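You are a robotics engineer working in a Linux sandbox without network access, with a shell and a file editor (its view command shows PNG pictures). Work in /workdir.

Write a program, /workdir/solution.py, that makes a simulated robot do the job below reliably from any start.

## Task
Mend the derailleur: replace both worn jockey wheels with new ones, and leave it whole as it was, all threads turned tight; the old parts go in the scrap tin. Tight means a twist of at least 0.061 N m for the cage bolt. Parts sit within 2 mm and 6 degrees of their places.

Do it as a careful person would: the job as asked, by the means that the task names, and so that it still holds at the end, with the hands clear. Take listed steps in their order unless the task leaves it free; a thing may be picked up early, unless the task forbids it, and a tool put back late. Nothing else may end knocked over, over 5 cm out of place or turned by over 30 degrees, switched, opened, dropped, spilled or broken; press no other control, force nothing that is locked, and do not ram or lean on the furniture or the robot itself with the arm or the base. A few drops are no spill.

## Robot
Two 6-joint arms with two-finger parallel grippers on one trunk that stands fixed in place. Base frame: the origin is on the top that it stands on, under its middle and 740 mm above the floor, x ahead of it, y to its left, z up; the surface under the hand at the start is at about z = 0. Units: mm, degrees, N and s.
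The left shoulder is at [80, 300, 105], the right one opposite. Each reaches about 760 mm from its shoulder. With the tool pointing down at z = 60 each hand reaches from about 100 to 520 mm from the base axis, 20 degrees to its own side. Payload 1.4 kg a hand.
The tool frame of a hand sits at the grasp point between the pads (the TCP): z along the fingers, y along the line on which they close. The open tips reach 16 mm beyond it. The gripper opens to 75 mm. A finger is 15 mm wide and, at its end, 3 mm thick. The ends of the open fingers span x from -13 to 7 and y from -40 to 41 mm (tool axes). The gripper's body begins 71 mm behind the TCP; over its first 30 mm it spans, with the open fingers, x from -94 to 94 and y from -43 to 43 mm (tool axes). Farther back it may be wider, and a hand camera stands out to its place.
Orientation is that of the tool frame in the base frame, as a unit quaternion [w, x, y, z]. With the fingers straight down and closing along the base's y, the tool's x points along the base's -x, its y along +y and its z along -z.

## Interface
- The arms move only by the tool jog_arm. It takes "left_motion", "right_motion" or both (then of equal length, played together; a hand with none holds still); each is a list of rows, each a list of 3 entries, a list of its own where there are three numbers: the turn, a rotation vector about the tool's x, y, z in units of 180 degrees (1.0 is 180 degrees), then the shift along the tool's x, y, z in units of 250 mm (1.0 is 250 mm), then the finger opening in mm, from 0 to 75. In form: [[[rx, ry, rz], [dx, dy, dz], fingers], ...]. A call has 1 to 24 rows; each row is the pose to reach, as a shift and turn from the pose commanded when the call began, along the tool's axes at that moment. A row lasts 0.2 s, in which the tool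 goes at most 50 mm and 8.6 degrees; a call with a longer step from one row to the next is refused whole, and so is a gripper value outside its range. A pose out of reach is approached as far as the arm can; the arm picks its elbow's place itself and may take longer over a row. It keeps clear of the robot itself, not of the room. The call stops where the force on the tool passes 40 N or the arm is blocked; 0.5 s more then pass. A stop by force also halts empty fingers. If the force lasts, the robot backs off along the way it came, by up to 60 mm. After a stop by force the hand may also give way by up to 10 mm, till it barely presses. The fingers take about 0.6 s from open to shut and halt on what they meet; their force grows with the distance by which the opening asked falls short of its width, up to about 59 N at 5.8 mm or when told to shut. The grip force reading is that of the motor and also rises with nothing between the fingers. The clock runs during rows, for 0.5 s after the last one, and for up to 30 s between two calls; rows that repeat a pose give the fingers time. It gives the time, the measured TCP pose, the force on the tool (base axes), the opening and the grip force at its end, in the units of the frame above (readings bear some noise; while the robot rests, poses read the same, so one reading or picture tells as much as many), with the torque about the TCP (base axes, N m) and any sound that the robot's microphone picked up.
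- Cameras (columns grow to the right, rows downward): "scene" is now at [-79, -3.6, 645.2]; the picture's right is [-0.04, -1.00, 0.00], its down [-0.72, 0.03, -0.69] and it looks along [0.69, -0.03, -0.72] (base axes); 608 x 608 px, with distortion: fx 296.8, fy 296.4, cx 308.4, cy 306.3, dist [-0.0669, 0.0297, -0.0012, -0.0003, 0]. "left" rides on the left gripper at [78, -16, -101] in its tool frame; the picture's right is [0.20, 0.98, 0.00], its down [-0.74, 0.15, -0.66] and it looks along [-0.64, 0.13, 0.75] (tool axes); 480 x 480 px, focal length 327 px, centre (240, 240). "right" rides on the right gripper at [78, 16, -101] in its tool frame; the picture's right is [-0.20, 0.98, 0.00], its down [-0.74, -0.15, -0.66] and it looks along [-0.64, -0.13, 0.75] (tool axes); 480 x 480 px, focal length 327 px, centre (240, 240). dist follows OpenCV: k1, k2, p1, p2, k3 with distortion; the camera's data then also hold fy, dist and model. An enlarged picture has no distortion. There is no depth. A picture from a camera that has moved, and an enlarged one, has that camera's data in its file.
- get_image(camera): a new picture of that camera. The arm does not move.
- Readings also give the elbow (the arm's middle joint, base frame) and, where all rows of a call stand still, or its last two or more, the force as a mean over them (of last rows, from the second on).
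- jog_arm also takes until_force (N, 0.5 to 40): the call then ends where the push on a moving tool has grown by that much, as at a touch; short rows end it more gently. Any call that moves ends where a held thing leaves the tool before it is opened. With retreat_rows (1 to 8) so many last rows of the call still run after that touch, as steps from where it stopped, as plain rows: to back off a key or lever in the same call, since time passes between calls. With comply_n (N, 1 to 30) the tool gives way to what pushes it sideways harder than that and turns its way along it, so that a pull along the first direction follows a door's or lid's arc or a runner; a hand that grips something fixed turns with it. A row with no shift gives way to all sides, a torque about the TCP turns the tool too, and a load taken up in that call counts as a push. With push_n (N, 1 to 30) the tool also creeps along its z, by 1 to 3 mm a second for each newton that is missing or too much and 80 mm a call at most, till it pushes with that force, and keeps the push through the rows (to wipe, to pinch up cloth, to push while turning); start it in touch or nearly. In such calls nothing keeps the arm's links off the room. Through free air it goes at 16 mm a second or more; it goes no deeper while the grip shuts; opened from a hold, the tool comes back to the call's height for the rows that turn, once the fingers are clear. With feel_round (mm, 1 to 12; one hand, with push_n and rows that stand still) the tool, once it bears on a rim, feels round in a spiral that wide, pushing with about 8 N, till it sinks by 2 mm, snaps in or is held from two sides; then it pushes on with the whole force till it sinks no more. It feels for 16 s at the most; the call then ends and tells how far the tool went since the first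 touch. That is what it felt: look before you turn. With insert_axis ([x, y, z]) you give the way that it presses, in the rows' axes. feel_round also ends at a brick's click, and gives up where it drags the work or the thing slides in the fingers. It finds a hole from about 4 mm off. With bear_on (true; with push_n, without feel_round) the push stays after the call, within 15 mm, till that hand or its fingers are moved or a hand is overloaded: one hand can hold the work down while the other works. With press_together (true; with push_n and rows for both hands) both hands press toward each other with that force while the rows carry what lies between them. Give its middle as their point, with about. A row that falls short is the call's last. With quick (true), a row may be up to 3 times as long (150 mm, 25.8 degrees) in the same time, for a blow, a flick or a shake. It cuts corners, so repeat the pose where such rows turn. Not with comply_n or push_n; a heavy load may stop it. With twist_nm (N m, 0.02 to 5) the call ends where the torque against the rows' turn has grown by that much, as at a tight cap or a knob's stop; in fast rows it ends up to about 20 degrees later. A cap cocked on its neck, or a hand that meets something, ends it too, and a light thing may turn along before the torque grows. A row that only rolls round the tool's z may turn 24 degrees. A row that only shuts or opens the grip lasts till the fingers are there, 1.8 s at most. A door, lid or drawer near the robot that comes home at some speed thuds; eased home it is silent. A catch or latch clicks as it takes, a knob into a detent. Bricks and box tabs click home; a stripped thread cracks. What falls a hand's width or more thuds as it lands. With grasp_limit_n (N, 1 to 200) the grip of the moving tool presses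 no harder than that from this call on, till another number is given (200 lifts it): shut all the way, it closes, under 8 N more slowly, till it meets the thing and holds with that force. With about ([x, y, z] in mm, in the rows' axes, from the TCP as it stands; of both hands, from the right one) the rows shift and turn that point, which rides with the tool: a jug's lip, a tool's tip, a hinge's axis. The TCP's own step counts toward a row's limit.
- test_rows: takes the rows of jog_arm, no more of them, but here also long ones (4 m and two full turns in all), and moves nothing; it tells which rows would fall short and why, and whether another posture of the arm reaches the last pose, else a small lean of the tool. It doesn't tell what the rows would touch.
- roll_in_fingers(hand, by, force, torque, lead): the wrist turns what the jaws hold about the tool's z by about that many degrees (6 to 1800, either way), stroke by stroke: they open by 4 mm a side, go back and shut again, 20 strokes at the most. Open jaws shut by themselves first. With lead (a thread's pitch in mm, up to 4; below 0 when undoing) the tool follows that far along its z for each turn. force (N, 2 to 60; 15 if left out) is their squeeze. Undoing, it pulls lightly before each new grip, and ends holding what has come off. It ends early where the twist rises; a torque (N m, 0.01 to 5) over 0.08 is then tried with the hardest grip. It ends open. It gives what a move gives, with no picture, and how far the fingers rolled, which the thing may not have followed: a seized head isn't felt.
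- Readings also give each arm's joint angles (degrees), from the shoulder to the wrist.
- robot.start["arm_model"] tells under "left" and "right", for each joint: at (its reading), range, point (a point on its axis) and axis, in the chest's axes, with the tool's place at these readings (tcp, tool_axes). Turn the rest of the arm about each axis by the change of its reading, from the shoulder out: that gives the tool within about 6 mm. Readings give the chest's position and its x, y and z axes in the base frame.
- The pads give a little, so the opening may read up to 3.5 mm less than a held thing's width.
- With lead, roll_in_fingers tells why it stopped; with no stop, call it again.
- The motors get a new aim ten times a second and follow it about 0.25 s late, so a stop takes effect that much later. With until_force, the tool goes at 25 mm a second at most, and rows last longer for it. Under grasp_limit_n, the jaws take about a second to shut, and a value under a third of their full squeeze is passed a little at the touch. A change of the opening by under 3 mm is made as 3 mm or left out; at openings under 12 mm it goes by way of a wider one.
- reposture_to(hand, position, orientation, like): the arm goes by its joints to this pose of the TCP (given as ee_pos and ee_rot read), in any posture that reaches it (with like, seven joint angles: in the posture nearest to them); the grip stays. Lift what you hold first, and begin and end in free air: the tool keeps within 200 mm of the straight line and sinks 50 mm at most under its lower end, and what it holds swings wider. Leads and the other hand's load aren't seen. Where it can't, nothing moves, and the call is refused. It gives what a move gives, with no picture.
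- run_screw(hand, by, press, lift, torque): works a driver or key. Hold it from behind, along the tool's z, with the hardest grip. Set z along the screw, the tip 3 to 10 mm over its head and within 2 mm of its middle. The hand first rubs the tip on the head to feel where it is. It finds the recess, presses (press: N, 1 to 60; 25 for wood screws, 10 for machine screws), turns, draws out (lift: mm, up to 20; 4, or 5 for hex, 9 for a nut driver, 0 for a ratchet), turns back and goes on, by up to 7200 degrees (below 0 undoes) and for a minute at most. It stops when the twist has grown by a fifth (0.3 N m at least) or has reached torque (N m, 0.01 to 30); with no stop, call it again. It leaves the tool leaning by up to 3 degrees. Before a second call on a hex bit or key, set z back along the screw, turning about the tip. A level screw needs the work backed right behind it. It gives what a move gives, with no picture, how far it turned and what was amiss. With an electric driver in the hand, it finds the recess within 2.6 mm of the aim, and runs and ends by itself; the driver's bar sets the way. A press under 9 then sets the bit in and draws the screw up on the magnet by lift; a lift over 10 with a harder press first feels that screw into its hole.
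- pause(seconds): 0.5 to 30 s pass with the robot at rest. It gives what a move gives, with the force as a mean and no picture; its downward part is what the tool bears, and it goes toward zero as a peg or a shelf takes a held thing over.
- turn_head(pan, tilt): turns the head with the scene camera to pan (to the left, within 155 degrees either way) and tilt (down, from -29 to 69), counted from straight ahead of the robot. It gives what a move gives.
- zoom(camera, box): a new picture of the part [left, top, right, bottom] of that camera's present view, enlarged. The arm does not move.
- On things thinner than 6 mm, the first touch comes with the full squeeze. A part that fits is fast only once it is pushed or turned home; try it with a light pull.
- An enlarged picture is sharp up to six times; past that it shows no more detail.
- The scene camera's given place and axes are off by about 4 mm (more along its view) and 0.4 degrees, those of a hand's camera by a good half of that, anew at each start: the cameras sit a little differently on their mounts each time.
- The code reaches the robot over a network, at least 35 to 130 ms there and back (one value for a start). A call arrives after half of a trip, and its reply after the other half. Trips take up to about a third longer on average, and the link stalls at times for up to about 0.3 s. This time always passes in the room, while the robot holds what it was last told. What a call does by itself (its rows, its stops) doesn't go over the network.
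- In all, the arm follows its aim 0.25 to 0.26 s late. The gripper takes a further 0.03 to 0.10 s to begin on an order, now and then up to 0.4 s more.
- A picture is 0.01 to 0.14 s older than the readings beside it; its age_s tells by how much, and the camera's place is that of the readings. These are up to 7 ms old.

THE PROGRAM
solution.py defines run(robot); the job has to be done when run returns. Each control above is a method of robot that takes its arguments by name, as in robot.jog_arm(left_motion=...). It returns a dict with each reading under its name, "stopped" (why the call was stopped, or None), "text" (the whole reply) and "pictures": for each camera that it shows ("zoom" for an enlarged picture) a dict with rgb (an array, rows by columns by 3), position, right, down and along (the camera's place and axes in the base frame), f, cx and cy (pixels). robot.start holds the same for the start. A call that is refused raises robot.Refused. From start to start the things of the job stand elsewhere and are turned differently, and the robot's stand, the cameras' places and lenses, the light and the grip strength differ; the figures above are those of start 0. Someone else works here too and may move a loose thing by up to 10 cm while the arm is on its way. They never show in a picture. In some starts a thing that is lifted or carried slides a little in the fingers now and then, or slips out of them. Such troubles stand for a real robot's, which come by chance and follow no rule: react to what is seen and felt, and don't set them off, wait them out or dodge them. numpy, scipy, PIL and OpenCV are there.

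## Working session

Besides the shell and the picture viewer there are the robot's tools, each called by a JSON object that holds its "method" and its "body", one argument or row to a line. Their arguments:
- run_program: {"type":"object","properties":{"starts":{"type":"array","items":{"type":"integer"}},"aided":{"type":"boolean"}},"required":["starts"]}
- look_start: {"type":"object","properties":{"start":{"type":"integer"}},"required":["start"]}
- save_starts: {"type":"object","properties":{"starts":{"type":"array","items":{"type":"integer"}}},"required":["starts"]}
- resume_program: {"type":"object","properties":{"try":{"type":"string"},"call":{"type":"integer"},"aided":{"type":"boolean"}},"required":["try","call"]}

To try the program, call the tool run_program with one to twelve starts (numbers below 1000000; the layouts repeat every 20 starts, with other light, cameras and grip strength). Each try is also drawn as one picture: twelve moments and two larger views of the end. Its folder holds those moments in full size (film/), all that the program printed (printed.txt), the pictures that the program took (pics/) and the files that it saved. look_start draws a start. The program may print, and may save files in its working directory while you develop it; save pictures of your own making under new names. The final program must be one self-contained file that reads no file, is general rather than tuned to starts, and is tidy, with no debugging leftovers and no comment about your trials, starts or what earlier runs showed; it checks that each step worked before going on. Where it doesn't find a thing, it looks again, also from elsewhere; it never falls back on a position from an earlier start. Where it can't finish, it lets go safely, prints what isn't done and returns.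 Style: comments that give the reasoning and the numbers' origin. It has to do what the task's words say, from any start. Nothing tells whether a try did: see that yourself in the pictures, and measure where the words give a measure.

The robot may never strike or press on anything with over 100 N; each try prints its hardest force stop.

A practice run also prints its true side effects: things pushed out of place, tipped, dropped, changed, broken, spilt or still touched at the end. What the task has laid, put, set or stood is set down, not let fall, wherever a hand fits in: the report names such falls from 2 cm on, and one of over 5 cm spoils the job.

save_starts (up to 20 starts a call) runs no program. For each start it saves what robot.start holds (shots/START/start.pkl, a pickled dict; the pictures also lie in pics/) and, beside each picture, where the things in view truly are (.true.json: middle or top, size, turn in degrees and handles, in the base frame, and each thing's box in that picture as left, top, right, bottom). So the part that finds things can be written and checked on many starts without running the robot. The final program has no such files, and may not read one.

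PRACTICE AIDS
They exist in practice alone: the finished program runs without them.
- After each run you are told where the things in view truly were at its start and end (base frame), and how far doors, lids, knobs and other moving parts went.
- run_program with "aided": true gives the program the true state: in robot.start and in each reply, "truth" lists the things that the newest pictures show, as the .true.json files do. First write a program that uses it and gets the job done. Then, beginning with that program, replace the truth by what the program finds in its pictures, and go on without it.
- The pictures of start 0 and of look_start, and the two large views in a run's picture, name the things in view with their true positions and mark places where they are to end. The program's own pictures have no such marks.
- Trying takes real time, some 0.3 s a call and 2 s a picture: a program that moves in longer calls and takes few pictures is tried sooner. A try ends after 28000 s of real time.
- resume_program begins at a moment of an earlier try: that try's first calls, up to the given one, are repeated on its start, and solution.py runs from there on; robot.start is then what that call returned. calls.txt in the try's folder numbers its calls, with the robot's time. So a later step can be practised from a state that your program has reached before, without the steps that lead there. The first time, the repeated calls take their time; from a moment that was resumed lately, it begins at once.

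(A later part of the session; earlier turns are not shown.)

```bash
cd /workdir/dev; cat p2_model.py p3_vis.py
```

```text
# ----------------------------------------------------------------------------------------------
# The job board and the parts.
# ----------------------------------------------------------------------------------------------
MAT_Z, MAT_HALF = 9.0, (135, 280)
FIXTURES = [
    box(-134.8, 134.8, -280, 280, MAT_Z - 0.01, MAT_Z, MAT, 9),
    box(-63.7, -16.3, -62.0, -18.3, MAT_Z, 42.4, WOOD, 3),   # block under the cage's end
    box(-53.1, -41.7, 50.1, 77.9, MAT_Z, 30.6, WOOD, 3),     # four cheeks round the derailleur
    box(-3.4, 43.7, 77.5, 91.3, MAT_Z, 30.6, WOOD, 3),
    box(-3.4, 43.7, 36.6, 50.2, MAT_Z, 30.6, WOOD, 3),
    box(81.0, 92.6, 37.8, 65.7, MAT_Z, 30.6, WOOD, 3),
    box(69.5, 100.8, -126.2, -94.5, MAT_Z, 48.6, WOOD, 3),   # the driver's stand
    box(-101.8, -88.2, -140.8, -89.5, MAT_Z, 26.8, WOOD, 3),  # holder for the bolts
    box(-103.2, -65.0, -202.9, -195.8, MAT_Z, 20.8, WOOD, 3),  # two rails for the plate
    box(-103.2, -65.0, -234.7, -228.0, MAT_Z, 20.8, WOOD, 3),
    cylinder(90, 150, 8.8, MAT_Z, 21, WOOD, 3),              # four pegs for wheels
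    cylinder(90, 215, 8.8, MAT_Z, 21, WOOD, 3),
    cylinder(-70, 145, 8.8, MAT_Z, 21, WOOD),
    cylinder(-70, 230, 8.8, MAT_Z, 21, WOOD),
]
DERAILLEUR = [
    cylinder(-26, 64, 14.7, MAT_Z, 44.4, DARK, 3),           # the cage's pivot
    box(-14, 48, 50.5, 77.4, MAT_Z, 37, DARK),               # the link and its steel cover
    box(-7.6, 43, 54.2, 73.8, 37, 37.7, STEEL, 3),
    box(42, 80, 37, 77, MAT_Z, 48, VAGUE),                   # hanger end and barrel adjuster
    box(46, 72, 70, 100, 18, 36, VAGUE),
    box(-53, -27, -49, 60, 41, 46, VAGUE),                   # inner cage plate
]
DRIVER = [box(76, 94, -150, -70, 114, 134, VAGUE), cylinder(85, -110, 6, 49, 114, VAGUE)]
BEHIND = [box(180, 500, -240, 240, 0, 300, VAGUE)]           # the leaflet stands there
POSTS, POST_TOP = [vec(-40, -36), vec(-40, 36)], 56.0
PEGS, PEG_TOP = [vec(-70, 145), vec(-70, 230)], 21.0
HOLES, HOLDER_TOP = [vec(-95, -129), vec(-95, -101)], 27.0
RAILS, RAIL_TOP = vec(-84, -215), 21.0

TIN_HALF, TIN_HEIGHT, TIN_FLOOR = (62.5, 50), 26.0, 4.0
# The tin's walls mirror the mat, so only its rim is sought.
TIN = [Solid([(62.5, -44), (62.5, 44), (56.5, 50), (-56.5, 50), (-62.5, 44), (-62.5, -44), (-56.5, -50), (56.5, -50)],
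             TIN_HEIGHT + 1, TIN_HEIGHT + 1, GREY, 3)]
TIN_WALLS = [box(*sides, 0, TIN_HEIGHT, VAGUE)
             for sides in ((-63, -59, -50, 50), (59, 63, -50, 50), (-63, 63, -50, -46), (-63, 63, 46, 50))]
TIN_HULL = [box(-66, 66, -54, 54, 0, TIN_HEIGHT + 2, VAGUE)]


def wheel_shape(stuff, hub, root, tip):
    """A jockey wheel of eleven teeth, about its middle; root and tip are a tooth's (radius, half width)."""
    tooth = Solid([(root[0], -root[1]), (tip[0], -tip[1]), tip, root], -1.1, 1.1, stuff, 1.5)
    holes = [(x, y, 2.22) for x, y in ring(0, 0, 14.25, 11)]
    return [cylinder(0, 0, 18.4, -1.1, 1.1, stuff, 1.5, holes), cylinder(0, 0, 10.5, -4, 3.7, hub, 1.5),
            *[tooth.at(Pose(R=about_z(k * 360 / 11))) for k in range(11)]]


def plate_shape():
    """The cage plate, about the middle of its top.  Steel mirrors the room, so only that face is sought."""
    solids = [box(-7.75, 7.75, -30, 30, 0, 0, STEEL, 1.5), box(-7, 7, -30, 30, -3, -0.2, VAGUE)]
    for end in (-36, 36):
        solids += [cylinder(0, end, 11.9, 0, 0, STEEL, 1.0, [(0, end, 2.95)]),
                   cylinder(0, end, 11, -4, -3, VAGUE, holes=[(0, end, 9)])]
    return solids


POST = [cylinder(0, 0, 4.2, -0.3, -0.3, STEEL, 0.5), cylinder(0, 0, 2.35, -0.29, -0.29, DARK, 0.4)]


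@dataclass(eq=False)
class Kind:
    """What parts of one sort share."""
    shape: list      # solids whose edges the cameras seek
    hull: list       # plain solids that stand for it as an obstacle
    radius: float
    top: float       # heights over its origin: of its top, and of the fingertips that take it
    tips: float
    width: float     # what the fingers read when they hold it
    opening: float
    squeeze: float
    slide: np.ndarray  # how it may slide and swing between the pads: a covariance in tool axes
    turns: tuple = (0,)
    hover: float = 6.0  # how high over its place it is held to be looked at


TEETH = tuple(range(-16, 17, 4))  # a wheel looks the same every 32.7 degrees
DISC = [cylinder(0, 0, 26, -1.5, 1.5, VAGUE), cylinder(0, 0, 12, -4, 4, VAGUE)]
NEW = Kind(wheel_shape(RED, STEEL, (17.9, 4.25), (25.3, 0.93)), DISC, 26, 4, -4.3, 47.5, 62, 40,
           spread_of((2, 0.6, 0.7), (0.7, 3, 4)), TEETH)
WORN = Kind(wheel_shape(DARK, DARK, (17.9, 3.9), (24.4, 0.1)), DISC, 26, 4, -4.0, 46.5, 62, 40, NEW.slide, TEETH)
PLATE = Kind(plate_shape(), [box(-9, 9, -30, 30, -4, 0.5, VAGUE), *[cylinder(0, y, 13, -4, 0.5, VAGUE) for y in (-36, 36)]],
             48, 0, -5.0, 15.2, 30, 40, spread_of((2, 0.3, 0.7), (0.5, 2, 0.5)), tuple(range(-14, 15, 2)))
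# An M5 bolt, about its tip: 8 mm of thread under a head 5 mm high.
BOLT = Kind([cylinder(0, 0, 2.45, 0.3, 8, STEEL, 0.5), cylinder(0, 0, 4.25, 8, 12.7, STEEL, 0.5)],
            [cylinder(0, 0, 5, 0, 13, VAGUE)], 8, 13, 9.6, 6.8, 19, 30, spread_of((1, 0.15, 0.4), (0.3, 1.5, 0.01)), hover=12)


@dataclass(eq=False)
class Part:
    name: str
    kind: Kind
    pose: Pose  # where it was last seen or set down


# ----------------------------------------------------------------------------------------------
# The hand, in tool axes.
# ----------------------------------------------------------------------------------------------
TIP_Z = 15.0
HAND_F = 327.0  # a hand camera's focal length in px
# Straight stretches of one finger's outline, y counted outward from its pad: (from, to, points,
# the side on which the background lies).
FINGER_LINES = [((6.06, 3.41, 11), (5.95, 7.39, -11), 12, 1), ((6.07, 10.71, -20), (5.92, 21.72, -46), 14, 1),
                ((-9.96, 0, 10), (-46.69, 0, -40), 20, -1)]
FINGER_TIP = [(6, 0, 15), (6, 3, 15), (-7, 0, 15), (-7, 3, 15)]
FINGER_KNEE = [(6, 0, -15), (6, 8.5, -15), (-28, 0, -15), (-28, 8.5, -15)]
FINGER_ROOT = [(6, 0, -66), (6, 25, -52), (6, 28, -70), (-62, 0, -62), (-62, 25, -62)]
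PALM = [(x, y, z) for x in (14, -90) for y in (-75, 75) for z in (-70, -100)]


def hand_outline(opening):
    """Points on the fingers and on the gripper's body, to keep them clear of things."""
    def frame(x0, x1, y0, y1, z, spacing):
        xs, ys = (np.linspace(a, b, int((b - a) / spacing) + 2) for a, b in ((x0, x1), (y0, y1)))
        return [(x, y, z) for x in xs for y in ys]

    finger = [point for z in (15, 10, 5, 0, -5, -10, -20, -35, -50, -65)
              for point in frame(-7 + 0.7 * (z - 15), 6, 0, np.interp(z, (-52, -15, 15), (25, 8.5, 3)), z, 4 if z > -15 else 12)]
    finger = np.array(finger) + vec(0, opening / 2, 0)
    return np.vstack([finger, finger * vec(1, -1, 1), *[frame(-94, 94, -43, 43, z, 15) for z in (-71, -90, -110, -130)]])


def nominal_mount(side):
    """A hand camera's pose in its tool frame, as the robot's data sheet gives it."""
    s = 1 if side == "right" else -1
    axes = np.array([(-0.2039 * s, 0.979, 0), (-0.7398, -0.1537 * s, -0.6551), (-0.6413, -0.1339 * s, 0.7555)])
    return Pose((77.7, 16 * s, -100.7), turn(turn_of(axes.T)))


# ----------------------------------------------------------------------------------------------
# Seeing: a model's edges are drawn into a picture, and its pose is bent till they lie on the
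# picture's own edges.
# ----------------------------------------------------------------------------------------------
EITHER_WAY = np.full(3, np.nan)  # a mix for an edge whose colours are not known
# A surface's tint is its red-to-green ratio over that of the mat; it is the same in any light.
GREY_TINT, WOOD_TINT = 1.19, 1.41


def rise_in(change, mixes):
    """How much of a change in colour goes the way that an edge should."""
    known = (change * mixes).sum(-1)
    return np.where(np.isnan(known), 0.6 * np.linalg.norm(change, axis=-1), known)


class View:
    """A picture without distortion, the camera's pose, and the part of it that fingers hide."""

    def __init__(self, picture, camera, mat_ratio=None):
        self.rgb, self.camera = picture["rgb"], camera
        self.f, self.centre = picture["f"], vec(picture["cx"], picture["cy"]) - 0.5
        self.size = np.array(self.rgb.shape[1::-1])
        self.hidden = np.zeros(self.rgb.shape[:2], bool)
        self._smooth = {}
        # The mat's red-to-green ratio takes the light's colour out of what follows.  Nothing else
        # of any size is as green, so it is the lowest ratio that a fiftieth of a wide view has.
        pixels = cv2.resize(self.rgb, (120, 120), interpolation=cv2.INTER_AREA).reshape(-1, 3).astype(float)
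        ratios = (pixels[:, 0] / (pixels[:, 1] + 1))[(pixels[:, 1] > 30) & (pixels.max(1) < 240)]
        self.mat_ratio = mat_ratio or float(np.median(ratios[ratios < np.percentile(ratios, 2) + 0.07]))

    def smooth(self, sigma):
        if sigma not in self._smooth:
            self._smooth[sigma] = cv2.GaussianBlur(self.rgb.astype(np.float32), (0, 0), sigma)
        return self._smooth[sigma]

    def project(self, points):
        local = self.camera.inverse()(points)
        return local[..., :2] / np.maximum(local[..., 2:], 1.0) * self.f + self.centre

    def depth(self, points):
        return (points - self.camera.p) @ self.camera.R[:, 2]

    def rays(self, pixels):
        pixels = np.atleast_2d(pixels)
        return np.c_[(pixels - self.centre) / self.f, np.ones(len(pixels))] @ self.camera.R.T

    def on_level(self, pixels, z):
        rays = self.rays(pixels)
        return self.camera.p + rays * (z - self.camera.p[2]) / rays[:, 2:]

    def shows(self, pixels):
        inside = ((pixels > 3) & (pixels < self.size - 4)).all(-1)
        index = np.clip(pixels, 0, self.size - 1).astype(int)
        return inside & ~self.hidden[index[..., 1], index[..., 0]]

    def sample(self, pixels, sigma):
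        pixels = pixels.astype(np.float32)
        return cv2.remap(self.smooth(sigma), pixels[..., 0], pixels[..., 1], cv2.INTER_LINEAR,
                         borderMode=cv2.BORDER_REPLICATE)

    def colours(self, points, others=()):
        """Tint and green level at a grid of points; NaN where unseen or where one of others shows."""
        pixels = self.project(points)
        colours = self.sample(pixels, 0.9)
        seen = self.shows(pixels) & (self.depth(points) > 30)
        seen[seen] = first_hit(others, self.camera.p, points[seen] - self.camera.p, ANY)[1] == ANY
        return np.where(seen, [colours[..., 0] / (colours[..., 1] + 1) / self.mat_ratio, colours[..., 1]], np.nan)

    def hide_fingers(self, tool, opening):
        mask = np.zeros(self.hidden.shape, np.uint8)
        pieces = [(np.array(piece) + vec(0, opening / 2, 0)) * vec(1, sign, 1)
                  for piece in (FINGER_TIP + FINGER_KNEE, FINGER_KNEE + FINGER_ROOT) for sign in (1, -1)]
        for piece in pieces + [PALM]:
            corners = np.round(self.project(tool(piece))).astype(np.int32)
            cv2.fillConvexPoly(mask, cv2.convexHull(corners), 1)
        grow = 11  # px: the width of the blur
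        self.hidden = cv2.dilate(mask, cv2.getStructuringElement(cv2.MORPH_ELLIPSE, (grow, grow))) > 0

    def contrast(self):
        """For each pair of stuffs, the mix of R, G and B that rises from the first to the second."""
        warm = 1.5 * vec(1, -self.mat_ratio, 0)  # zero on the mat, in light and in shadow alike
        table = np.zeros((ANY + 1, ANY + 1, 3))
        for a, b, mix in [(MAT, WOOD, warm), (DARK, WOOD, warm), (DARK, MAT, vec(0, 1, 0)),
                          (DARK, STEEL, vec(0.3, 0.4, 0.3)), (MAT, STEEL, vec(1, -0.4 * self.mat_ratio, 0)),
                          (RED, STEEL, vec(-0.6, 1, 0)), (MAT, RED, warm), (STEEL, WOOD, vec(1, 0, -1)),
                          (MAT, GREY, 2 * warm), (GREY, WOOD, 3 * vec(1, -GREY_TINT * self.mat_ratio, 0)),
                          (ANY, RED, vec(0.6, -0.8, 0)), (DARK, ANY, vec(0, 1, 0)), (ANY, STEEL, EITHER_WAY)]:
            table[a, b], table[b, a] = mix, -mix
        return table

    def across(self, points, ways):
        """Where edge points fall in the picture, and the directions across their edges."""
        pixels = self.project(points)
        along = self.project(points + 0.1 * ways) - pixels
        length = np.linalg.norm(along, axis=1) + 1e-9
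        return pixels, np.c_[-along[:, 1], along[:, 0]] / length[:, None], length

    def expected_edges(self, solids, others=(), beyond=WOOD):
        """The solids' edge points that should show as a border between two known stuffs."""
        found = [solid.edges(self.camera.p) for solid in solids]
        points, ways = np.vstack([f[0] for f in found]), np.vstack([f[1] for f in found])
        pixels, normals, length = self.across(points, ways)
        depth = self.depth(points)
        keep = (depth > 30) & self.shows(pixels) & (length * depth > 0.03 * self.f)  # not seen end on
        points, pixels, normals, depth = points[keep], pixels[keep], normals[keep], depth[keep]
        gap = 2.5 * max(1.0, self.f / 500)  # both stuffs must reach this far, in px
        probes = np.vstack([pixels + step * normals for step in (0, -0.4 * gap, 0.4 * gap, -gap, gap)])
        reach, stuff = first_hit([*solids, *others], self.camera.p, self.rays(probes), beyond)
        reach, stuff = reach.reshape(5, -1), stuff.reshape(5, -1)
        mixes = self.contrast()[stuff[1], stuff[2]]
        keep = (reach[0] > depth - 1) & (stuff[1] == stuff[3]) & (stuff[2] == stuff[4]) & mixes.any(1)
        return points[keep], normals[keep], mixes[keep]

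    def seek_edges(self, points, normals, mixes, reach):
        """Along each normal, the steepest rise within reach px: its place and its steepness."""
        pixels, steps = self.project(points), np.arange(-reach - 0.5, reach + 0.75, 0.5)
        lines = pixels[:, None] + steps[:, None] * normals[:, None]
        along = np.c_[normals[:, 1], -normals[:, 0]][:, None]
        colours = sum(self.sample(lines + side * along, 1.5 if reach > 5 else 0.9) for side in (-1.5, 0, 1.5)) / 3
        rise, steps, rows = rise_in(colours[:, 2:] - colours[:, :-2], mixes[:, None]), steps[1:-1], np.arange(len(points))
        best = np.argmax(rise * (1 - 0.5 * (steps / reach) ** 2), 1)  # the nearer of two is favoured
        for _ in range(3):
            best = np.clip(best, 1, len(steps) - 2)
            best += np.argmax([rise[rows, best + k] for k in (-1, 0, 1)], 0) - 1
        best = np.clip(best, 1, len(steps) - 2)
        a, b, c = (rise[rows, best + k] for k in (-1, 0, 1))
        offset = steps[best] + 0.5 * np.clip((a - c) / np.minimum(2 * (a - 2 * b + c), -1e-6), -1, 1)
        peak = (b >= a) & (b >= c) & (b > 1.2)  # grey levels a px; less than that is grain
        return pixels + offset[:, None] * normals, np.where(peak, b, 0.0)

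    def slopes(self, points, normals, about):
        """Px that each point moves across its edge for a shift, and a turn about a place, of the model."""
        local = self.camera.inverse()(points)
        shift = np.c_[normals, -(normals * local[:, :2]).sum(1) / local[:, 2]] * self.f / local[:, 2:]
        shift = shift @ self.camera.R.T
        return np.c_[shift, np.cross(points - about, shift)]

    def support(self, points, normals, mixes, sigma):
        """For each of many placings of the same edge points, how well the picture bears it out."""
        pixels = self.project(points)
        rise = self.sample(pixels + sigma / 2 * normals, sigma) - self.sample(pixels - sigma / 2 * normals, sigma)
        return (np.clip(rise_in(rise, mixes) / 8, -0.3, 1) * self.shows(pixels)).sum(-1)


class Fit:
    """A fitted pose, the edge points that bore it out, and what they told (an inverse covariance)."""

    def __init__(self, pose, agreeing=0, expected=0, information=np.zeros((6, 6))):
        self.pose, self.agreeing, self.information = pose, agreeing, information
        self.share = agreeing / max(expected, 1)


def fit_edges(view, guess, spread, edges_at, reaches, moves_camera, start=None):
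    """Robust Gauss-Newton fit of the camera's or a part's pose; spread is the guess's covariance."""
    pose, stiffness = start or guess, np.linalg.inv(spread)
    fit = Fit(pose)
    for reach in reaches:
        if moves_camera:
            view.camera = pose
        points, normals, mixes = edges_at(pose)
        if len(points) < 6:
            return Fit(pose)
        found, steepness = view.seek_edges(points, normals, mixes, reach)
        own = pose.inverse()(points)
        for round_ in range(5):
            if moves_camera:
                view.camera = pose
            else:
                points = pose(own)
            misses = ((found - view.project(points)) * normals).sum(1)
            slopes = view.slopes(points, normals, pose.p) * (-1 if moves_camera else 1)
            weights = np.clip(steepness / 5, 0, 1) / (1 + (misses / max(reach / (2 + round_), 0.6)) ** 2) ** 2
            information = slopes.T @ (slopes * weights[:, None])
            pull = slopes.T @ (weights * misses) - stiffness @ guess.step_to(pose)
            pose = pose.stepped(np.linalg.solve(information + stiffness, pull))
        agree = (steepness > 0) & (np.abs(misses) < max(1.0, view.f / 600))
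        fit = Fit(pose, int(agree.sum()), len(points), information)
        fit.pixels, fit.agree = view.project(points), agree  # DEV
    if moves_camera:
        view.camera = pose
    return fit


def find_camera(view, solids, others, spread, lost):
    """The camera's pose over the board.  When lost, turns of up to 8 degrees are searched first."""
    guess = start = view.camera
    if lost:
        points, normals, mixes = view.expected_edges(solids, others)
        if len(points) < 20:
            return Fit(guess)
        pick = np.linspace(0, len(points) - 1, min(len(points), 200)).astype(int)
        nod = np.arange(-8, 8.1, 0.6)
        turns = Rotation.from_rotvec([(a, b, c) for a in nod for b in nod for c in range(-6, 7, 2)], degrees=True)
        turns = turns.as_matrix()
        local = np.einsum("nj,vjk->vnk", guess.inverse()(points[pick]), turns)
        best = np.argmax(view.support(guess(local), normals[pick], mixes[pick], 3.0))
        start = Pose(guess.p, guess.R @ turns[best])
    reaches = (14, 10, 7, 4, 3) if lost else (9, 5, 3)
    return fit_edges(view, guess, spread, lambda pose: view.expected_edges(solids, others), reaches, True, start)


def find_part(view, shape, guess, spread, others=(), turns=(0,), wide=None, beyond=ANY):
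    """A part's pose in the board frame.  Level shifts of up to wide mm and the given turns about
    its own axis are searched first; spread is how far it may then be bent from there."""
    def edges_at(pose):
        return view.expected_edges(placed(shape, pose), others, beyond)

    size = view.f / max(30.0, float(view.depth(guess.p)))  # px to a mm
    start, best = guess, 0.0
    for angle in turns if wide else ():
        turned = guess @ Pose(R=about_z(angle))
        points, normals, mixes = edges_at(turned)
        if len(points) >= 6:
            pick = np.linspace(0, len(points) - 1, min(len(points), 120)).astype(int)
            step = max(wide / 12, 2 / size)
            grid = np.arange(-wide, wide + step / 2, step)
            shifts = np.array([(x, y, 0) for x in grid for y in grid])
            scores = view.support(points[pick] + shifts[:, None], normals[pick], mixes[pick], round(0.7 * step * size, 1))
            if scores.max() / len(pick) > best:
                start, best = turned.shifted(*shifts[scores.argmax()]), scores.max() / len(pick)
    return fit_edges(view, Pose(guess.p, start.R), spread, edges_at, (9, 5, 3), False, start)


def level_grid(xs, ys, z, step):
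    """Points on a level; rows go along x and columns along y."""
    x, y = np.meshgrid(np.arange(*xs, step), np.arange(*ys, step), indexing="ij")
    return np.dstack([x, y, np.full(x.shape, float(z))])


def find_rectangle(grid, evidence, half, band):
    """The place and heading of the rectangle that best holds the evidence for it (1) and keeps that
    against it (-1) in a band round it."""
    step = grid[1, 0, 0] - grid[0, 0, 0]
    reach = int(norm(np.add(half, band)) / step) + 1
    around = level_grid((-reach, reach + 1), (-reach, reach + 1), 0, 1) * step
    evidence, best = np.pad(evidence.astype(np.float32), reach), (-np.inf, None)
    for yaw in range(-90, 90, 3):
        outside = (np.abs(around @ about_z(yaw))[..., :2] - half).max(2)
        stencil = np.select([outside < 0, outside < band], [1, -1]).astype(np.float32)
        _, score, _, (column, row) = cv2.minMaxLoc(cv2.matchTemplate(evidence, stencil, cv2.TM_CCORR))
        if score > best[0]:
            best = score, Pose((*grid[row, column, :2], 0), about_z(yaw))
    return best[1]


def find_board(view):
    """Fit of the board's pose in the frame that the view's camera is given in."""
    grid = level_grid((0, 750), (-600, 600), MAT_Z, 5)  # all that the arms reach
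    tint = view.colours(grid)[0]
    rough = find_rectangle(grid, 1.0 * (np.abs(tint - 1) < 0.08) - (tint > WOOD_TINT - 0.1), MAT_HALF, 25)
    fits = [find_part(view, FIXTURES + DERAILLEUR, rough @ Pose(R=about_z(yaw)), spread_of((15, 15, 5), (0.5, 0.5, 3)),
                      DRIVER, beyond=WOOD) for yaw in (0, 180)]
    return max(fits, key=lambda fit: fit.agreeing)


def find_tin(view, others):
    """Fit of the scrap tin's pose: the one large grey rectangle on or beside the board."""
    grid = level_grid((-190, 170), (-340, 340), MAT_Z + TIN_HEIGHT, 4)
    off = np.abs(view.colours(grid, others)[0] - GREY_TINT)
    rough = find_rectangle(grid, 1.0 * (off < 0.07) - (off > 0.13), TIN_HALF, 16).shifted(z=MAT_Z)
    return find_part(view, TIN, rough, spread_of((8, 8, 0.3), (0.1, 0.1, 6)), [FIXTURES[0], *others],
                     (-6, 0, 6), 16, WOOD)


def find_mount(picture, side, opening):
    """A hand camera's true pose in its tool frame, from the outline of the open fingers."""
    guess, points, ways, outward = nominal_mount(side), [], [], []
    for sign in (1, -1):
        for a, b, count, background in FINGER_LINES:
            a, b = ((vec(*end) + vec(0, opening / 2, 0)) * vec(1, sign, 1) for end in (a, b))
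            points += list(np.linspace(a, b, count))
            ways += [(b - a) / norm(b - a)] * count
            outward += [vec(0, sign * background, 0)] * count
    view, points = View(picture, guess), np.array(points)
    pixels, normals, _ = view.across(points, np.array(ways))
    normals *= np.sign(((view.project(points + outward) - pixels) * normals).sum(1))[:, None]
    mixes = np.tile((0.5, 0.5, 0.0), (len(points), 1))  # the fingers are darker than all behind them
    # The mounts differ by about 2 mm and a quarter of a degree; four times that is searched.
    grid = np.arange(-8, 8.1, 1.0)
    shifts = np.array([(a, b, c) for a in grid for b in grid for c in grid])
    best = shifts[np.argmax(view.support(points - shifts[:, None], normals, mixes, 2.0))]
    return fit_edges(view, guess, spread_of(2.5, 0.25), lambda pose: (points, normals, mixes), (6, 4, 3), True,
                     guess.shifted(*best))
```

```bash
cd /workdir/dev; cat p4_hand.py p5_bench.py
```

```text
# ----------------------------------------------------------------------------------------------
# Moving.
# ----------------------------------------------------------------------------------------------
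class Trouble(Exception):
    """A step that could not be done."""


class Lost(Trouble):
    """A part is not where it should be."""

    def __init__(self, part, how):
        super().__init__("the %s %s" % (part.name, how))
        self.part = part


CLEAR_Z = 76.0  # over the loosened bolts, which at 68 mm are the highest things but the driver


def camera_of(picture):
    axes = np.array([picture["right"], picture["down"], picture["along"]]).T
    return Pose(picture["position"], turn(turn_of(axes)))


def tips_at(place, z, yaw):
    """The tool's pose with the fingertips over a place, at a height, pointing straight down."""
    return Pose((place[0], place[1], z + TIP_Z), pointing_down(yaw))


class Hand:
    """One arm, steered by where its camera shows it to be rather than by where it reads."""

    # Degrees by which each link trails its motor (play in the gears) and, with sliding friction
    # added, its command.  Both lie against the way that the joint last went.
    PLAY = vec(0.14, 0.02, 0.01, 0.04, 0.03, 0.06)
    TRAIL = vec(0.3, 0.62, 0.45, 0.3, 0.28, 0.28)

    def __init__(self, robot, side, bench):
        self.robot, self.side, self.bench = robot, side, bench
        self.arm = Arm(robot.start, side)
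        self.mount = nominal_mount(side)
        self.q, self.heading = self.arm.at.copy(), np.zeros(6)
        self.read(robot.start)
        self.opening, self.mat_ratio = 75.0, None
        self.load, self.grip = None, None  # the part in the fingers, and its pose in the tool frame
        # The commanded pose is never read out; it is followed by adding up the rows, from the
        # first reading on.  doubt is its variance in each joint.
        self.command, self.doubt, self.trail = self.reading, np.full(6, 0.15 ** 2), self.TRAIL
        # Kalman state: true minus read joint angles (degrees), the error of the board's pose as
        # this arm's foot has it, and the error of the tool's pose on the wrist.
        self.state = np.zeros(18)
        self.spread = block_diag(np.diag(vec(2, 2, 3, 4, 2, 3) ** 2), np.eye(6), spread_of(0.4, 0.2))
        self.seen_at = None

    # -- where the hand is ----------------------------------------------------------------------
    def forget_board(self):
        """The board's pose is new from the head's camera, and only as good as that."""
        self.state[6:12], self.spread[6:12], self.spread[:, 6:12], self.seen_at = 0, 0, 0, None
        self.spread[6:12, 6:12] = spread_of((10, 10, 1.5), 0.8)

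    def read(self, reply):
        w, x, y, z = reply[self.side + "_ee_rot"]
        self.q = np.array(reply[self.side + "_joint angles"])[Arm.JOINTS]
        self.take_reading(Pose(reply[self.side + "_ee_pos"], Rotation.from_quat([x, y, z, w]).as_matrix()))
        self.width = reply[self.side + "_width"]
        self.force = np.array(reply[self.side + "_contact_force"])
        self.reply = reply

    def take_reading(self, pose):
        """The pose reads finer than the joint angles do, so they are worked back from it."""
        self.reading = pose
        self.q = self.joints_at(pose, self.q) - self.PLAY * self.heading

    def joints_at(self, pose, seed):
        q = self.arm.inverse(pose, seed)
        return seed if q is None else q

    def command_q(self):
        return self.joints_at(self.command, self.q)

    def pose_at(self, q, state):
        board, wrist = self.bench.board.stepped(state[6:12]), Pose().stepped(state[12:])
        return board.inverse() @ self.arm.forward(q + state[:6])[0] @ wrist

    @property
    def pose(self):
        """The tool's true pose in the board frame."""
        return self.pose_at(self.q, self.state)

    @property
    def point(self):
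        """The point that is steered, in the tool frame: the load's origin, else between the fingertips."""
        return self.grip.p if self.load else vec(0, 0, TIP_Z)

    @property
    def place(self):
        return self.pose(self.point)

    def at(self, place, yaw):
        """The tool's pose that has the steered point at a place, and the load level."""
        axes = pointing_down(yaw)
        if self.load:
            axes = turn(np.cross(axes @ self.grip.R[:, 2], (0, 0, 1))) @ axes
        return Pose(place - axes @ self.point, axes)

    def joints_for(self, pose, seed=None):
        """The readings at which the tool truly has a pose; None where the arm cannot take it.

        Far out and high up the wrist's pitch runs out.  The tool then leans about the steered point.
        """
        board, wrist = self.bench.board.stepped(self.state[6:12]), Pose().stepped(self.state[12:])
        goal, q = board @ pose @ wrist.inverse(), (self.q if seed is None else seed) + self.state[:6]
        for _ in range(8):
            q = self.arm.inverse(goal, q)
            if q is None:
                return None
            beyond = q[PITCH] - self.state[PITCH] - (self.arm.range[PITCH, 1] - 1.3)  # room for lead and nudges
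            if beyond < 0.02:
                return q - self.state[:6] if self.arm.margin(q - self.state[:6]) > 0.7 else None
            axes = turn(-np.radians(beyond) * self.arm.forward(q)[1][3:, PITCH]) @ goal.R
            goal = Pose(goal(self.point) - axes @ self.point, axes)
        return None

    def lean(self, pose):
        """Degrees by which the tool must lean to be at a pose; 90 where it cannot be there."""
        q = self.joints_for(pose, self.arm.aimed_at(self.bench.board @ pose))
        return 90.0 if q is None else np.degrees(norm(pose.step_to(self.pose_at(q, self.state))[3:]))

    def picture(self, box_=None):
        if box_ is None:
            picture = self.robot.get_image(camera=self.side)["pictures"][self.side]
        else:
            picture = self.robot.zoom(camera=self.side, box=box_)["pictures"]["zoom"]
        # The arm creeps on after a call; the picture's data hold the newest reading.
        self.take_reading(camera_of(picture) @ nominal_mount(self.side).inverse())
        return picture

    def view_of(self, picture):
        view = View(picture, self.pose @ self.mount, self.mat_ratio)
        view.hide_fingers(self.pose, self.width)
        return view

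    def zoom(self, point, half=20.0):
        """An enlarged view of what lies within half mm of a point."""
        local = (self.pose @ self.mount).inverse()(point)
        reach = float(np.clip(half * HAND_F / local[2], 40, 240))  # six times is as sharp as it gets
        u, v = np.clip(240 + HAND_F * local[:2] / local[2], reach, 480 - reach)
        return self.view_of(self.picture([round(edge) for edge in (u - reach, v - reach, u + reach, v + reach)]))

    def look(self):
        """Takes a picture, finds the hand's pose over the board in it and learns from that."""
        view = self.view_of(self.picture())
        # Which way the play lies is not sure, and the arm bends otherwise as it goes along.
        moved = np.abs(self.q - self.seen_at).max() if self.seen_at is not None else 0.0
        self.spread[:6, :6] += np.diag((0.5 * self.PLAY + 0.04 + 0.001 * min(moved, 60)) ** 2)
        guess = view.camera
        slopes = np.array([guess.step_to(self.pose_at(self.q, self.state + 1e-4 * unit) @ self.mount) / 1e-4
                           for unit in np.eye(len(self.state))]).T
        spread = slopes @ self.spread @ slopes.T
        solids, others = self.bench.landmarks()
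        for lost in ([True] if self.seen_at is None else [False, True]):
            view.camera = guess
            fit = find_camera(view, solids, others, spread * (4 if lost else 1), lost)
            change = guess.step_to(fit.pose)
            # A fit more than about seven spreads from the guess has caught on the wrong edges.
            if fit.agreeing >= 60 and fit.share > 0.55 and change @ np.linalg.solve(spread, change) < (200 if lost else 50):
                self.state += self.spread @ slopes.T @ np.linalg.solve(spread, change)
                self.spread = np.linalg.inv(np.linalg.inv(self.spread) + slopes.T @ fit.information @ slopes)
                self.seen_at, self.mat_ratio = self.q.copy(), view.mat_ratio
                note_look(self, view, fit, guess, change @ np.linalg.solve(spread, change))  # DEV
                return view
        note_look(self, view, fit, guess, -change @ np.linalg.solve(spread, change))  # DEV
        return None

    # -- moving it ------------------------------------------------------------------------------
    def send(self, commands, opening=None, **options):
        """Plays commanded poses as rows; the reason for a stop, if there was one."""
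        self.opening = self.opening if opening is None else float(opening)
        for first in range(0, len(commands), 24):
            batch, back = commands[first:first + 24], self.command.inverse()
            rows = [[list(turn_of(row.R) / np.pi), list(row.p / 250), self.opening] for row in (back @ c for c in batch)]
            reply = self.robot.jog_arm(**{self.side + "_motion": rows}, **options)
            note_send(self, batch, options, reply)  # DEV
            self.read(reply)
            self.command = batch[-1]
            stopped = reply["stopped"] or ("out of reach" if "out of reach" in reply["text"] else None)
            if stopped:
                self.forget_command()
            if self.load and self.width < self.load.kind.width / 2:
                raise self.loses("slipped out of the fingers")
            if stopped:
                return stopped
        return None

    def loses(self, how):
        part, self.load = self.load, None
        part.pose = self.pose @ self.grip
        return Lost(part, how)

    def forget_command(self):
        """After a stop the command lies somewhere near where the arm rests."""
        self.command, self.doubt = self.reading, np.full(6, 1.0)

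    def drive(self, goals, opening=None, urge=0.0, rest=True):
        """Takes the joints through goals, one to a row, each joint led by its friction.

        With rest, the lead is taken back at the end: a joint that is left at the brink of sliding
        creeps on at every jolt.
        """
        q, last, commands = self.q, self.command, []
        lead, heading = self.command_q() - self.q, self.heading
        for goal in goals:
            going = np.abs(goal - q) > 0.03  # a joint with next to nothing to do keeps its command
            heading = np.where(going, np.sign(goal - q), heading)
            lead = np.where(going, (self.trail + urge) * heading, lead)
            q = np.where(going, goal, q)
            command = self.arm.forward(q + lead)[0]
            step = last.step_to(command)
            parts = int(max(norm(step[:3]) / 48, np.degrees(norm(step[3:])) / 8.4)) + 1
            commands += [last.stepped(step * (k + 1) / parts) for k in range(parts)]
            last = command
        self.heading = heading
        return self.send(commands + ([last, last, self.arm.forward(q)[0]] if rest else [last]), opening)

    def follow(self, poses, opening=None, rest=True):
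        """Takes the tool through true poses, one to a row."""
        goals = [self.q]
        for pose in poses:
            goals.append(self.joints_for(pose, goals[-1]))
            if goals[-1] is None:
                raise Trouble("the %s hand cannot reach %s" % (self.side, np.round(pose.p)))
        return self.drive(goals[1:], opening, rest=rest)

    def line(self, goal, speed=150.0):
        """Poses on the straight way to a goal, at a speed in mm/s; a row lasts 0.2 s."""
        start = self.pose
        step = start.step_to(goal)
        count = int(max(norm(step[:3]) / (0.2 * speed), np.degrees(norm(step[3:])) / 7)) + 1
        return [start.stepped(step * (k + 1) / count) for k in range(count)]

    def glide(self, poses, opening=None):
        """A move through free air; how far the joints fall short tells of their command and friction."""
        before, start = self.q, ([self.pose] + poses)[-2]
        step = start.step_to(poses[-1])
        if norm(step[:3]) > 3:  # the soft arm overshoots unless it is eased to its stop
            poses = poses[:-1] + [start.stepped(step * share) for share in (0.6, 0.9, 1.0)]
        stopped = self.follow(poses, opening)
        if not stopped:
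            scatter = self.doubt + 0.2 ** 2  # a joint that slides lands some 0.2 degrees at random
            slid = np.abs(self.q - before) > 0.5
            short = slid * np.clip(self.joints_for(poses[-1]) - self.q, -3 * scatter ** 0.5, 3 * scatter ** 0.5)
            gain = slid * self.doubt / scatter
            self.command = self.arm.forward(self.command_q() - gain * short)[0]
            self.doubt = (1 - gain) * self.doubt + 0.02 ** 2
            self.trail = np.clip(self.trail + 0.1 * (1 - gain) * short * self.heading, 0.5 * self.TRAIL, 2.5 * self.TRAIL)
        return stopped

    def move(self, goal, speed=150.0, opening=None):
        return self.glide(self.line(goal, speed), opening)

    def levers(self):
        """How far the steered point goes for a degree of each joint."""
        return np.array([self.pose_at(self.q + 0.01 * unit, self.state)(self.point) - self.place for unit in np.eye(6)]).T / 0.01

    def settle(self, goal, across, heights, turned=3.0, tries=8):
        """Nudges the hand till the steered point stands within heights over its goal, and within across
        of the line on which dip would take it there; turned is the heading's tolerance.

        Joints stick and jump, so each way is left to one joint: the height to the shoulder, and the two
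        level ways to the wrist, whose levers are the shortest.  A joint that stuck is urged on harder.
        """
        urge = np.zeros(6)
        for _ in range(tries):
            levers, miss, change = self.levers(), goal(self.point) - self.place, np.zeros(6)
            change[[SHOULDER, PITCH, SWING]] = np.linalg.solve(levers[:, [SHOULDER, PITCH, SWING]], miss)
            change[SHOULDER] += np.mean(heights) / levers[2, SHOULDER]
            change[ROLL] = wrap(goal.yaw - self.pose.yaw) * np.sign(self.arm.axes[ROLL, 2])
            off = np.abs(change) * np.linalg.norm(levers, axis=0)
            aside = norm(off[[PITCH, SWING]]) > across
            change *= [0, not heights[0] < -miss[2] < heights[1], 0, aside and off[PITCH] > across / 2,
                       aside and off[SWING] > across / 2, abs(change[ROLL]) > turned]
            note_settle(self, miss, change, urge)  # DEV
            if not change.any():
                return True
            before, whole = self.q, self.joints_for(goal.shifted(z=np.mean(heights)))
            if whole is None or np.abs(whole - before - change)[:ROLL].max() > 1.2 or self.arm.margin(before + change) < 0.6:
                self.move(goal.shifted(z=np.mean(heights)), 30)
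            else:
                self.drive([before + change], urge=urge)
            urge = np.where(np.abs(self.q - before) < 0.4 * np.abs(change), urge + 0.08, 0.0)
        return False

    def dip(self, z, rest=False):
        """Takes the steered point to a height by the shoulder alone, at 10 mm/s.  The fingertips are
        about level with the shoulder, so they go nearly straight up and down."""
        change = np.eye(6)[SHOULDER] * (z - self.place[2]) / self.levers()[2, SHOULDER]
        count = int(abs(z - self.place[2]) / 2) + 1
        return self.drive([self.q + change * (k + 1) / count for k in range(count)], rest=rest)

    def fingers(self, opening, **options):
        return self.send([self.command] * 2, opening, **options)

    def roll(self, degrees, opening, **options):
        """Sets the fingers and then turns the wrist's last joint alone, so that the other joints stay put.

        Above 0 is anticlockwise from above.  Such rows may turn 24 degrees each.
        """
        angles = np.linspace(0, -degrees, int(abs(degrees) / 23) + 2)
        self.heading[ROLL] = np.sign(degrees * self.arm.axes[ROLL, 2])
        return self.send([self.command @ Pose(R=about_z(angle)) for angle in [*angles, -degrees]], opening, **options)

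    def route(self, corners, goal, turning):
        """Poses along level stretches through corners to a goal; turning is the part of the way, as
        two shares of it, over which the wrist's roll changes."""
        start = self.pose
        corners = np.array([start.p, *corners, goal.p])
        lengths = np.r_[0, np.cumsum(np.linalg.norm(np.diff(corners, axis=0), axis=1) + 1e-6)]
        # The roll is counted from the arm's bearing, so it never goes the way round past its stop.
        first, last = (wrap(pose.yaw - self.bearing(pose.p)) for pose in (start, goal))
        poses, count = [], int(max(lengths[-1] / 22, abs(last - first) / 6 / (turning[1] - turning[0]))) + 1
        for share in np.arange(1, count + 1) / count:
            place = vec(*[np.interp(share * lengths[-1], lengths, column) for column in corners.T])
            yaw = self.bearing(place) + np.interp(share, turning, (first, last))
            poses.append(Pose(place, about_z(yaw - goal.yaw) @ goal.R))
        return poses

    def bearing(self, place):
        return self.arm.bearing(self.bench.board(place)) - self.bench.board.yaw

    def way_to(self, goal, opening):
        """The plainest way over the board that keeps 20 mm from the tall things, or else the least crowded."""
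        (x0, y0, z0), (x1, y1, z1), outline = self.pose.p, goal.p, hand_outline(opening)
        ways = [[], [(x0, y1)], [(x1, y0)], [(-70, y0), (-70, y1)]]
        ways += [[(x0, y0 + aside), (-70, y0 + aside), (-70, y1)] for aside in (-30, 30)]
        ways += [[(-70, y0), (-70, y1 + aside), (x1, y1 + aside)] for aside in (-30, 30)]
        best = (np.inf, None)
        for way in ways:
            for turning in ((0, 1), (0, 0.4), (0.6, 1)):
                poses = self.route([(*corner, max(z0, z1)) for corner in way], goal, turning)
                rooms = np.array([room_between(pose(outline), self.bench.tall()) for pose in poses])
                crowding = (np.maximum(0, 20 - rooms) ** 2).sum()
                if crowding == 0:
                    return poses
                best = min(best, (crowding + len(poses), poses), key=lambda pair: pair[0])
        return best[1]

    def travel(self, goal, opening=None):
        """Up over all that lies on the board, across and round the driver, and down to a goal."""
        here = self.pose
        height = CLEAR_Z + max(TIP_Z, self.point[2] + (4 if self.load and self.load.kind is not BOLT else 0))
        if norm(here.p[:2] - goal.p[:2]) < 8 and abs(wrap(here.yaw - goal.yaw)) < 10:
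            stopped = self.move(goal, 60, opening)
        else:
            stopped = here.p[2] < height - 3 and self.move(here.shifted(z=height - here.p[2]), 80)
            above = goal.shifted(z=max(0.0, height - goal.p[2]))
            stopped = stopped or self.glide(self.way_to(above, max(self.width, opening or 0)), opening)
            if not stopped and above.p[2] > goal.p[2]:
                stopped = self.move(goal, 70)
        if stopped:
            raise Trouble("the %s hand was stopped on its way (%s)" % (self.side, stopped))


# ----------------------------------------------------------------------------------------------
# What stands where.
# ----------------------------------------------------------------------------------------------
def level(place, z, yaw=0.0):
    return Pose((place[0], place[1], z), about_z(yaw))


# Heights of the parts' origins when they are home.
WHEEL_Z, PLATE_Z, BOLT_Z = 50.0, 58.0, 50.0


class Bench:
    """The board's pose in the base frame, and all that is on it in the board frame."""

    def __init__(self, robot):
        self.robot, self.board, self.tin = robot, None, None
        self.posts = [post.copy() for post in POSTS]
        ends = ("right", "left")
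        self.bolts = [Part(end + " cage bolt", BOLT, level(post, BOLT_Z)) for end, post in zip(ends, POSTS)]
        self.worn = [Part(end + " worn wheel", WORN, level(post, WHEEL_Z)) for end, post in zip(ends, POSTS)]
        self.new = [Part(end + " new wheel", NEW, level(peg, PEG_TOP + 4)) for end, peg in zip(ends, PEGS)]
        self.plate = Part("cage plate", PLATE, level(np.mean(POSTS, 0), PLATE_Z))
        self.parts = [*self.bolts, *self.worn, *self.new, self.plate]
        self.hands = [Hand(robot, side, self) for side in ("right", "left")]

    def hulls(self, but=()):
        """Stand-ins for the loose parts, wherever they lie or are held."""
        held = {hand.load: hand.pose @ hand.grip for hand in self.hands if hand.load}
        return [solid for part in self.parts if part not in but for solid in placed(part.kind.hull, held.get(part, part.pose))]

    def landmarks(self):
        """The solids that a camera finds itself by, and those that may hide them."""
        return FIXTURES + DERAILLEUR, DRIVER + self.hulls() + (placed(TIN_HULL, self.tin) if self.tin else [])

    def tall(self):
        return DRIVER + BEHIND

    def obstacles(self, but=()):
        return FIXTURES[1:] + DERAILLEUR + DRIVER + BEHIND + placed(TIN_WALLS, self.tin) + self.hulls(but)

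    def scene_view(self):
        """The head's view of the board, with the camera in the board frame; None if it is not seen."""
        whole = self.robot.zoom(camera="scene", box=[0, 0, 608, 608])["pictures"]["zoom"]
        view = View(whole, camera_of(whole))
        fit = find_board(view)
        note_fit("board", view, fit)  # DEV
        if fit.agreeing < 200 or fit.share < 0.5:
            return None
        # The board lies flat; the fit's height and tilt are the camera's errors.
        board = level(view.on_level(view.project(fit.pose.p), 0.0)[0], 0.0, fit.pose.yaw)
        if self.board is None or norm(board.p - self.board.p) > 8 or abs(wrap(board.yaw - self.board.yaw)) > 2:
            self.board = board
            for hand in self.hands:
                hand.forget_board()
        view.camera = fit.pose.inverse() @ view.camera
        return view

    def survey(self):
        """Finds the board, turning the head if it must."""
        view = self.scene_view()
        for pan, tilt in ((0, 50), (30, 50), (-30, 50), (0, 35), (0, 65)):
            if view is None:
                self.robot.turn_head(pan=pan, tilt=tilt)
                view = self.scene_view()
        if view is None:
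            raise Trouble("the job board is not to be seen")
        return view

    def see_tin(self, view):
        fit = find_tin(view, FIXTURES[1:] + DERAILLEUR + DRIVER + self.hulls())
        note_fit("tin", view, fit)  # DEV
        if fit.agreeing >= 40 and fit.share > 0.55:
            self.tin = level(fit.pose.p, MAT_Z, fit.pose.yaw)
            return True
        return False
```

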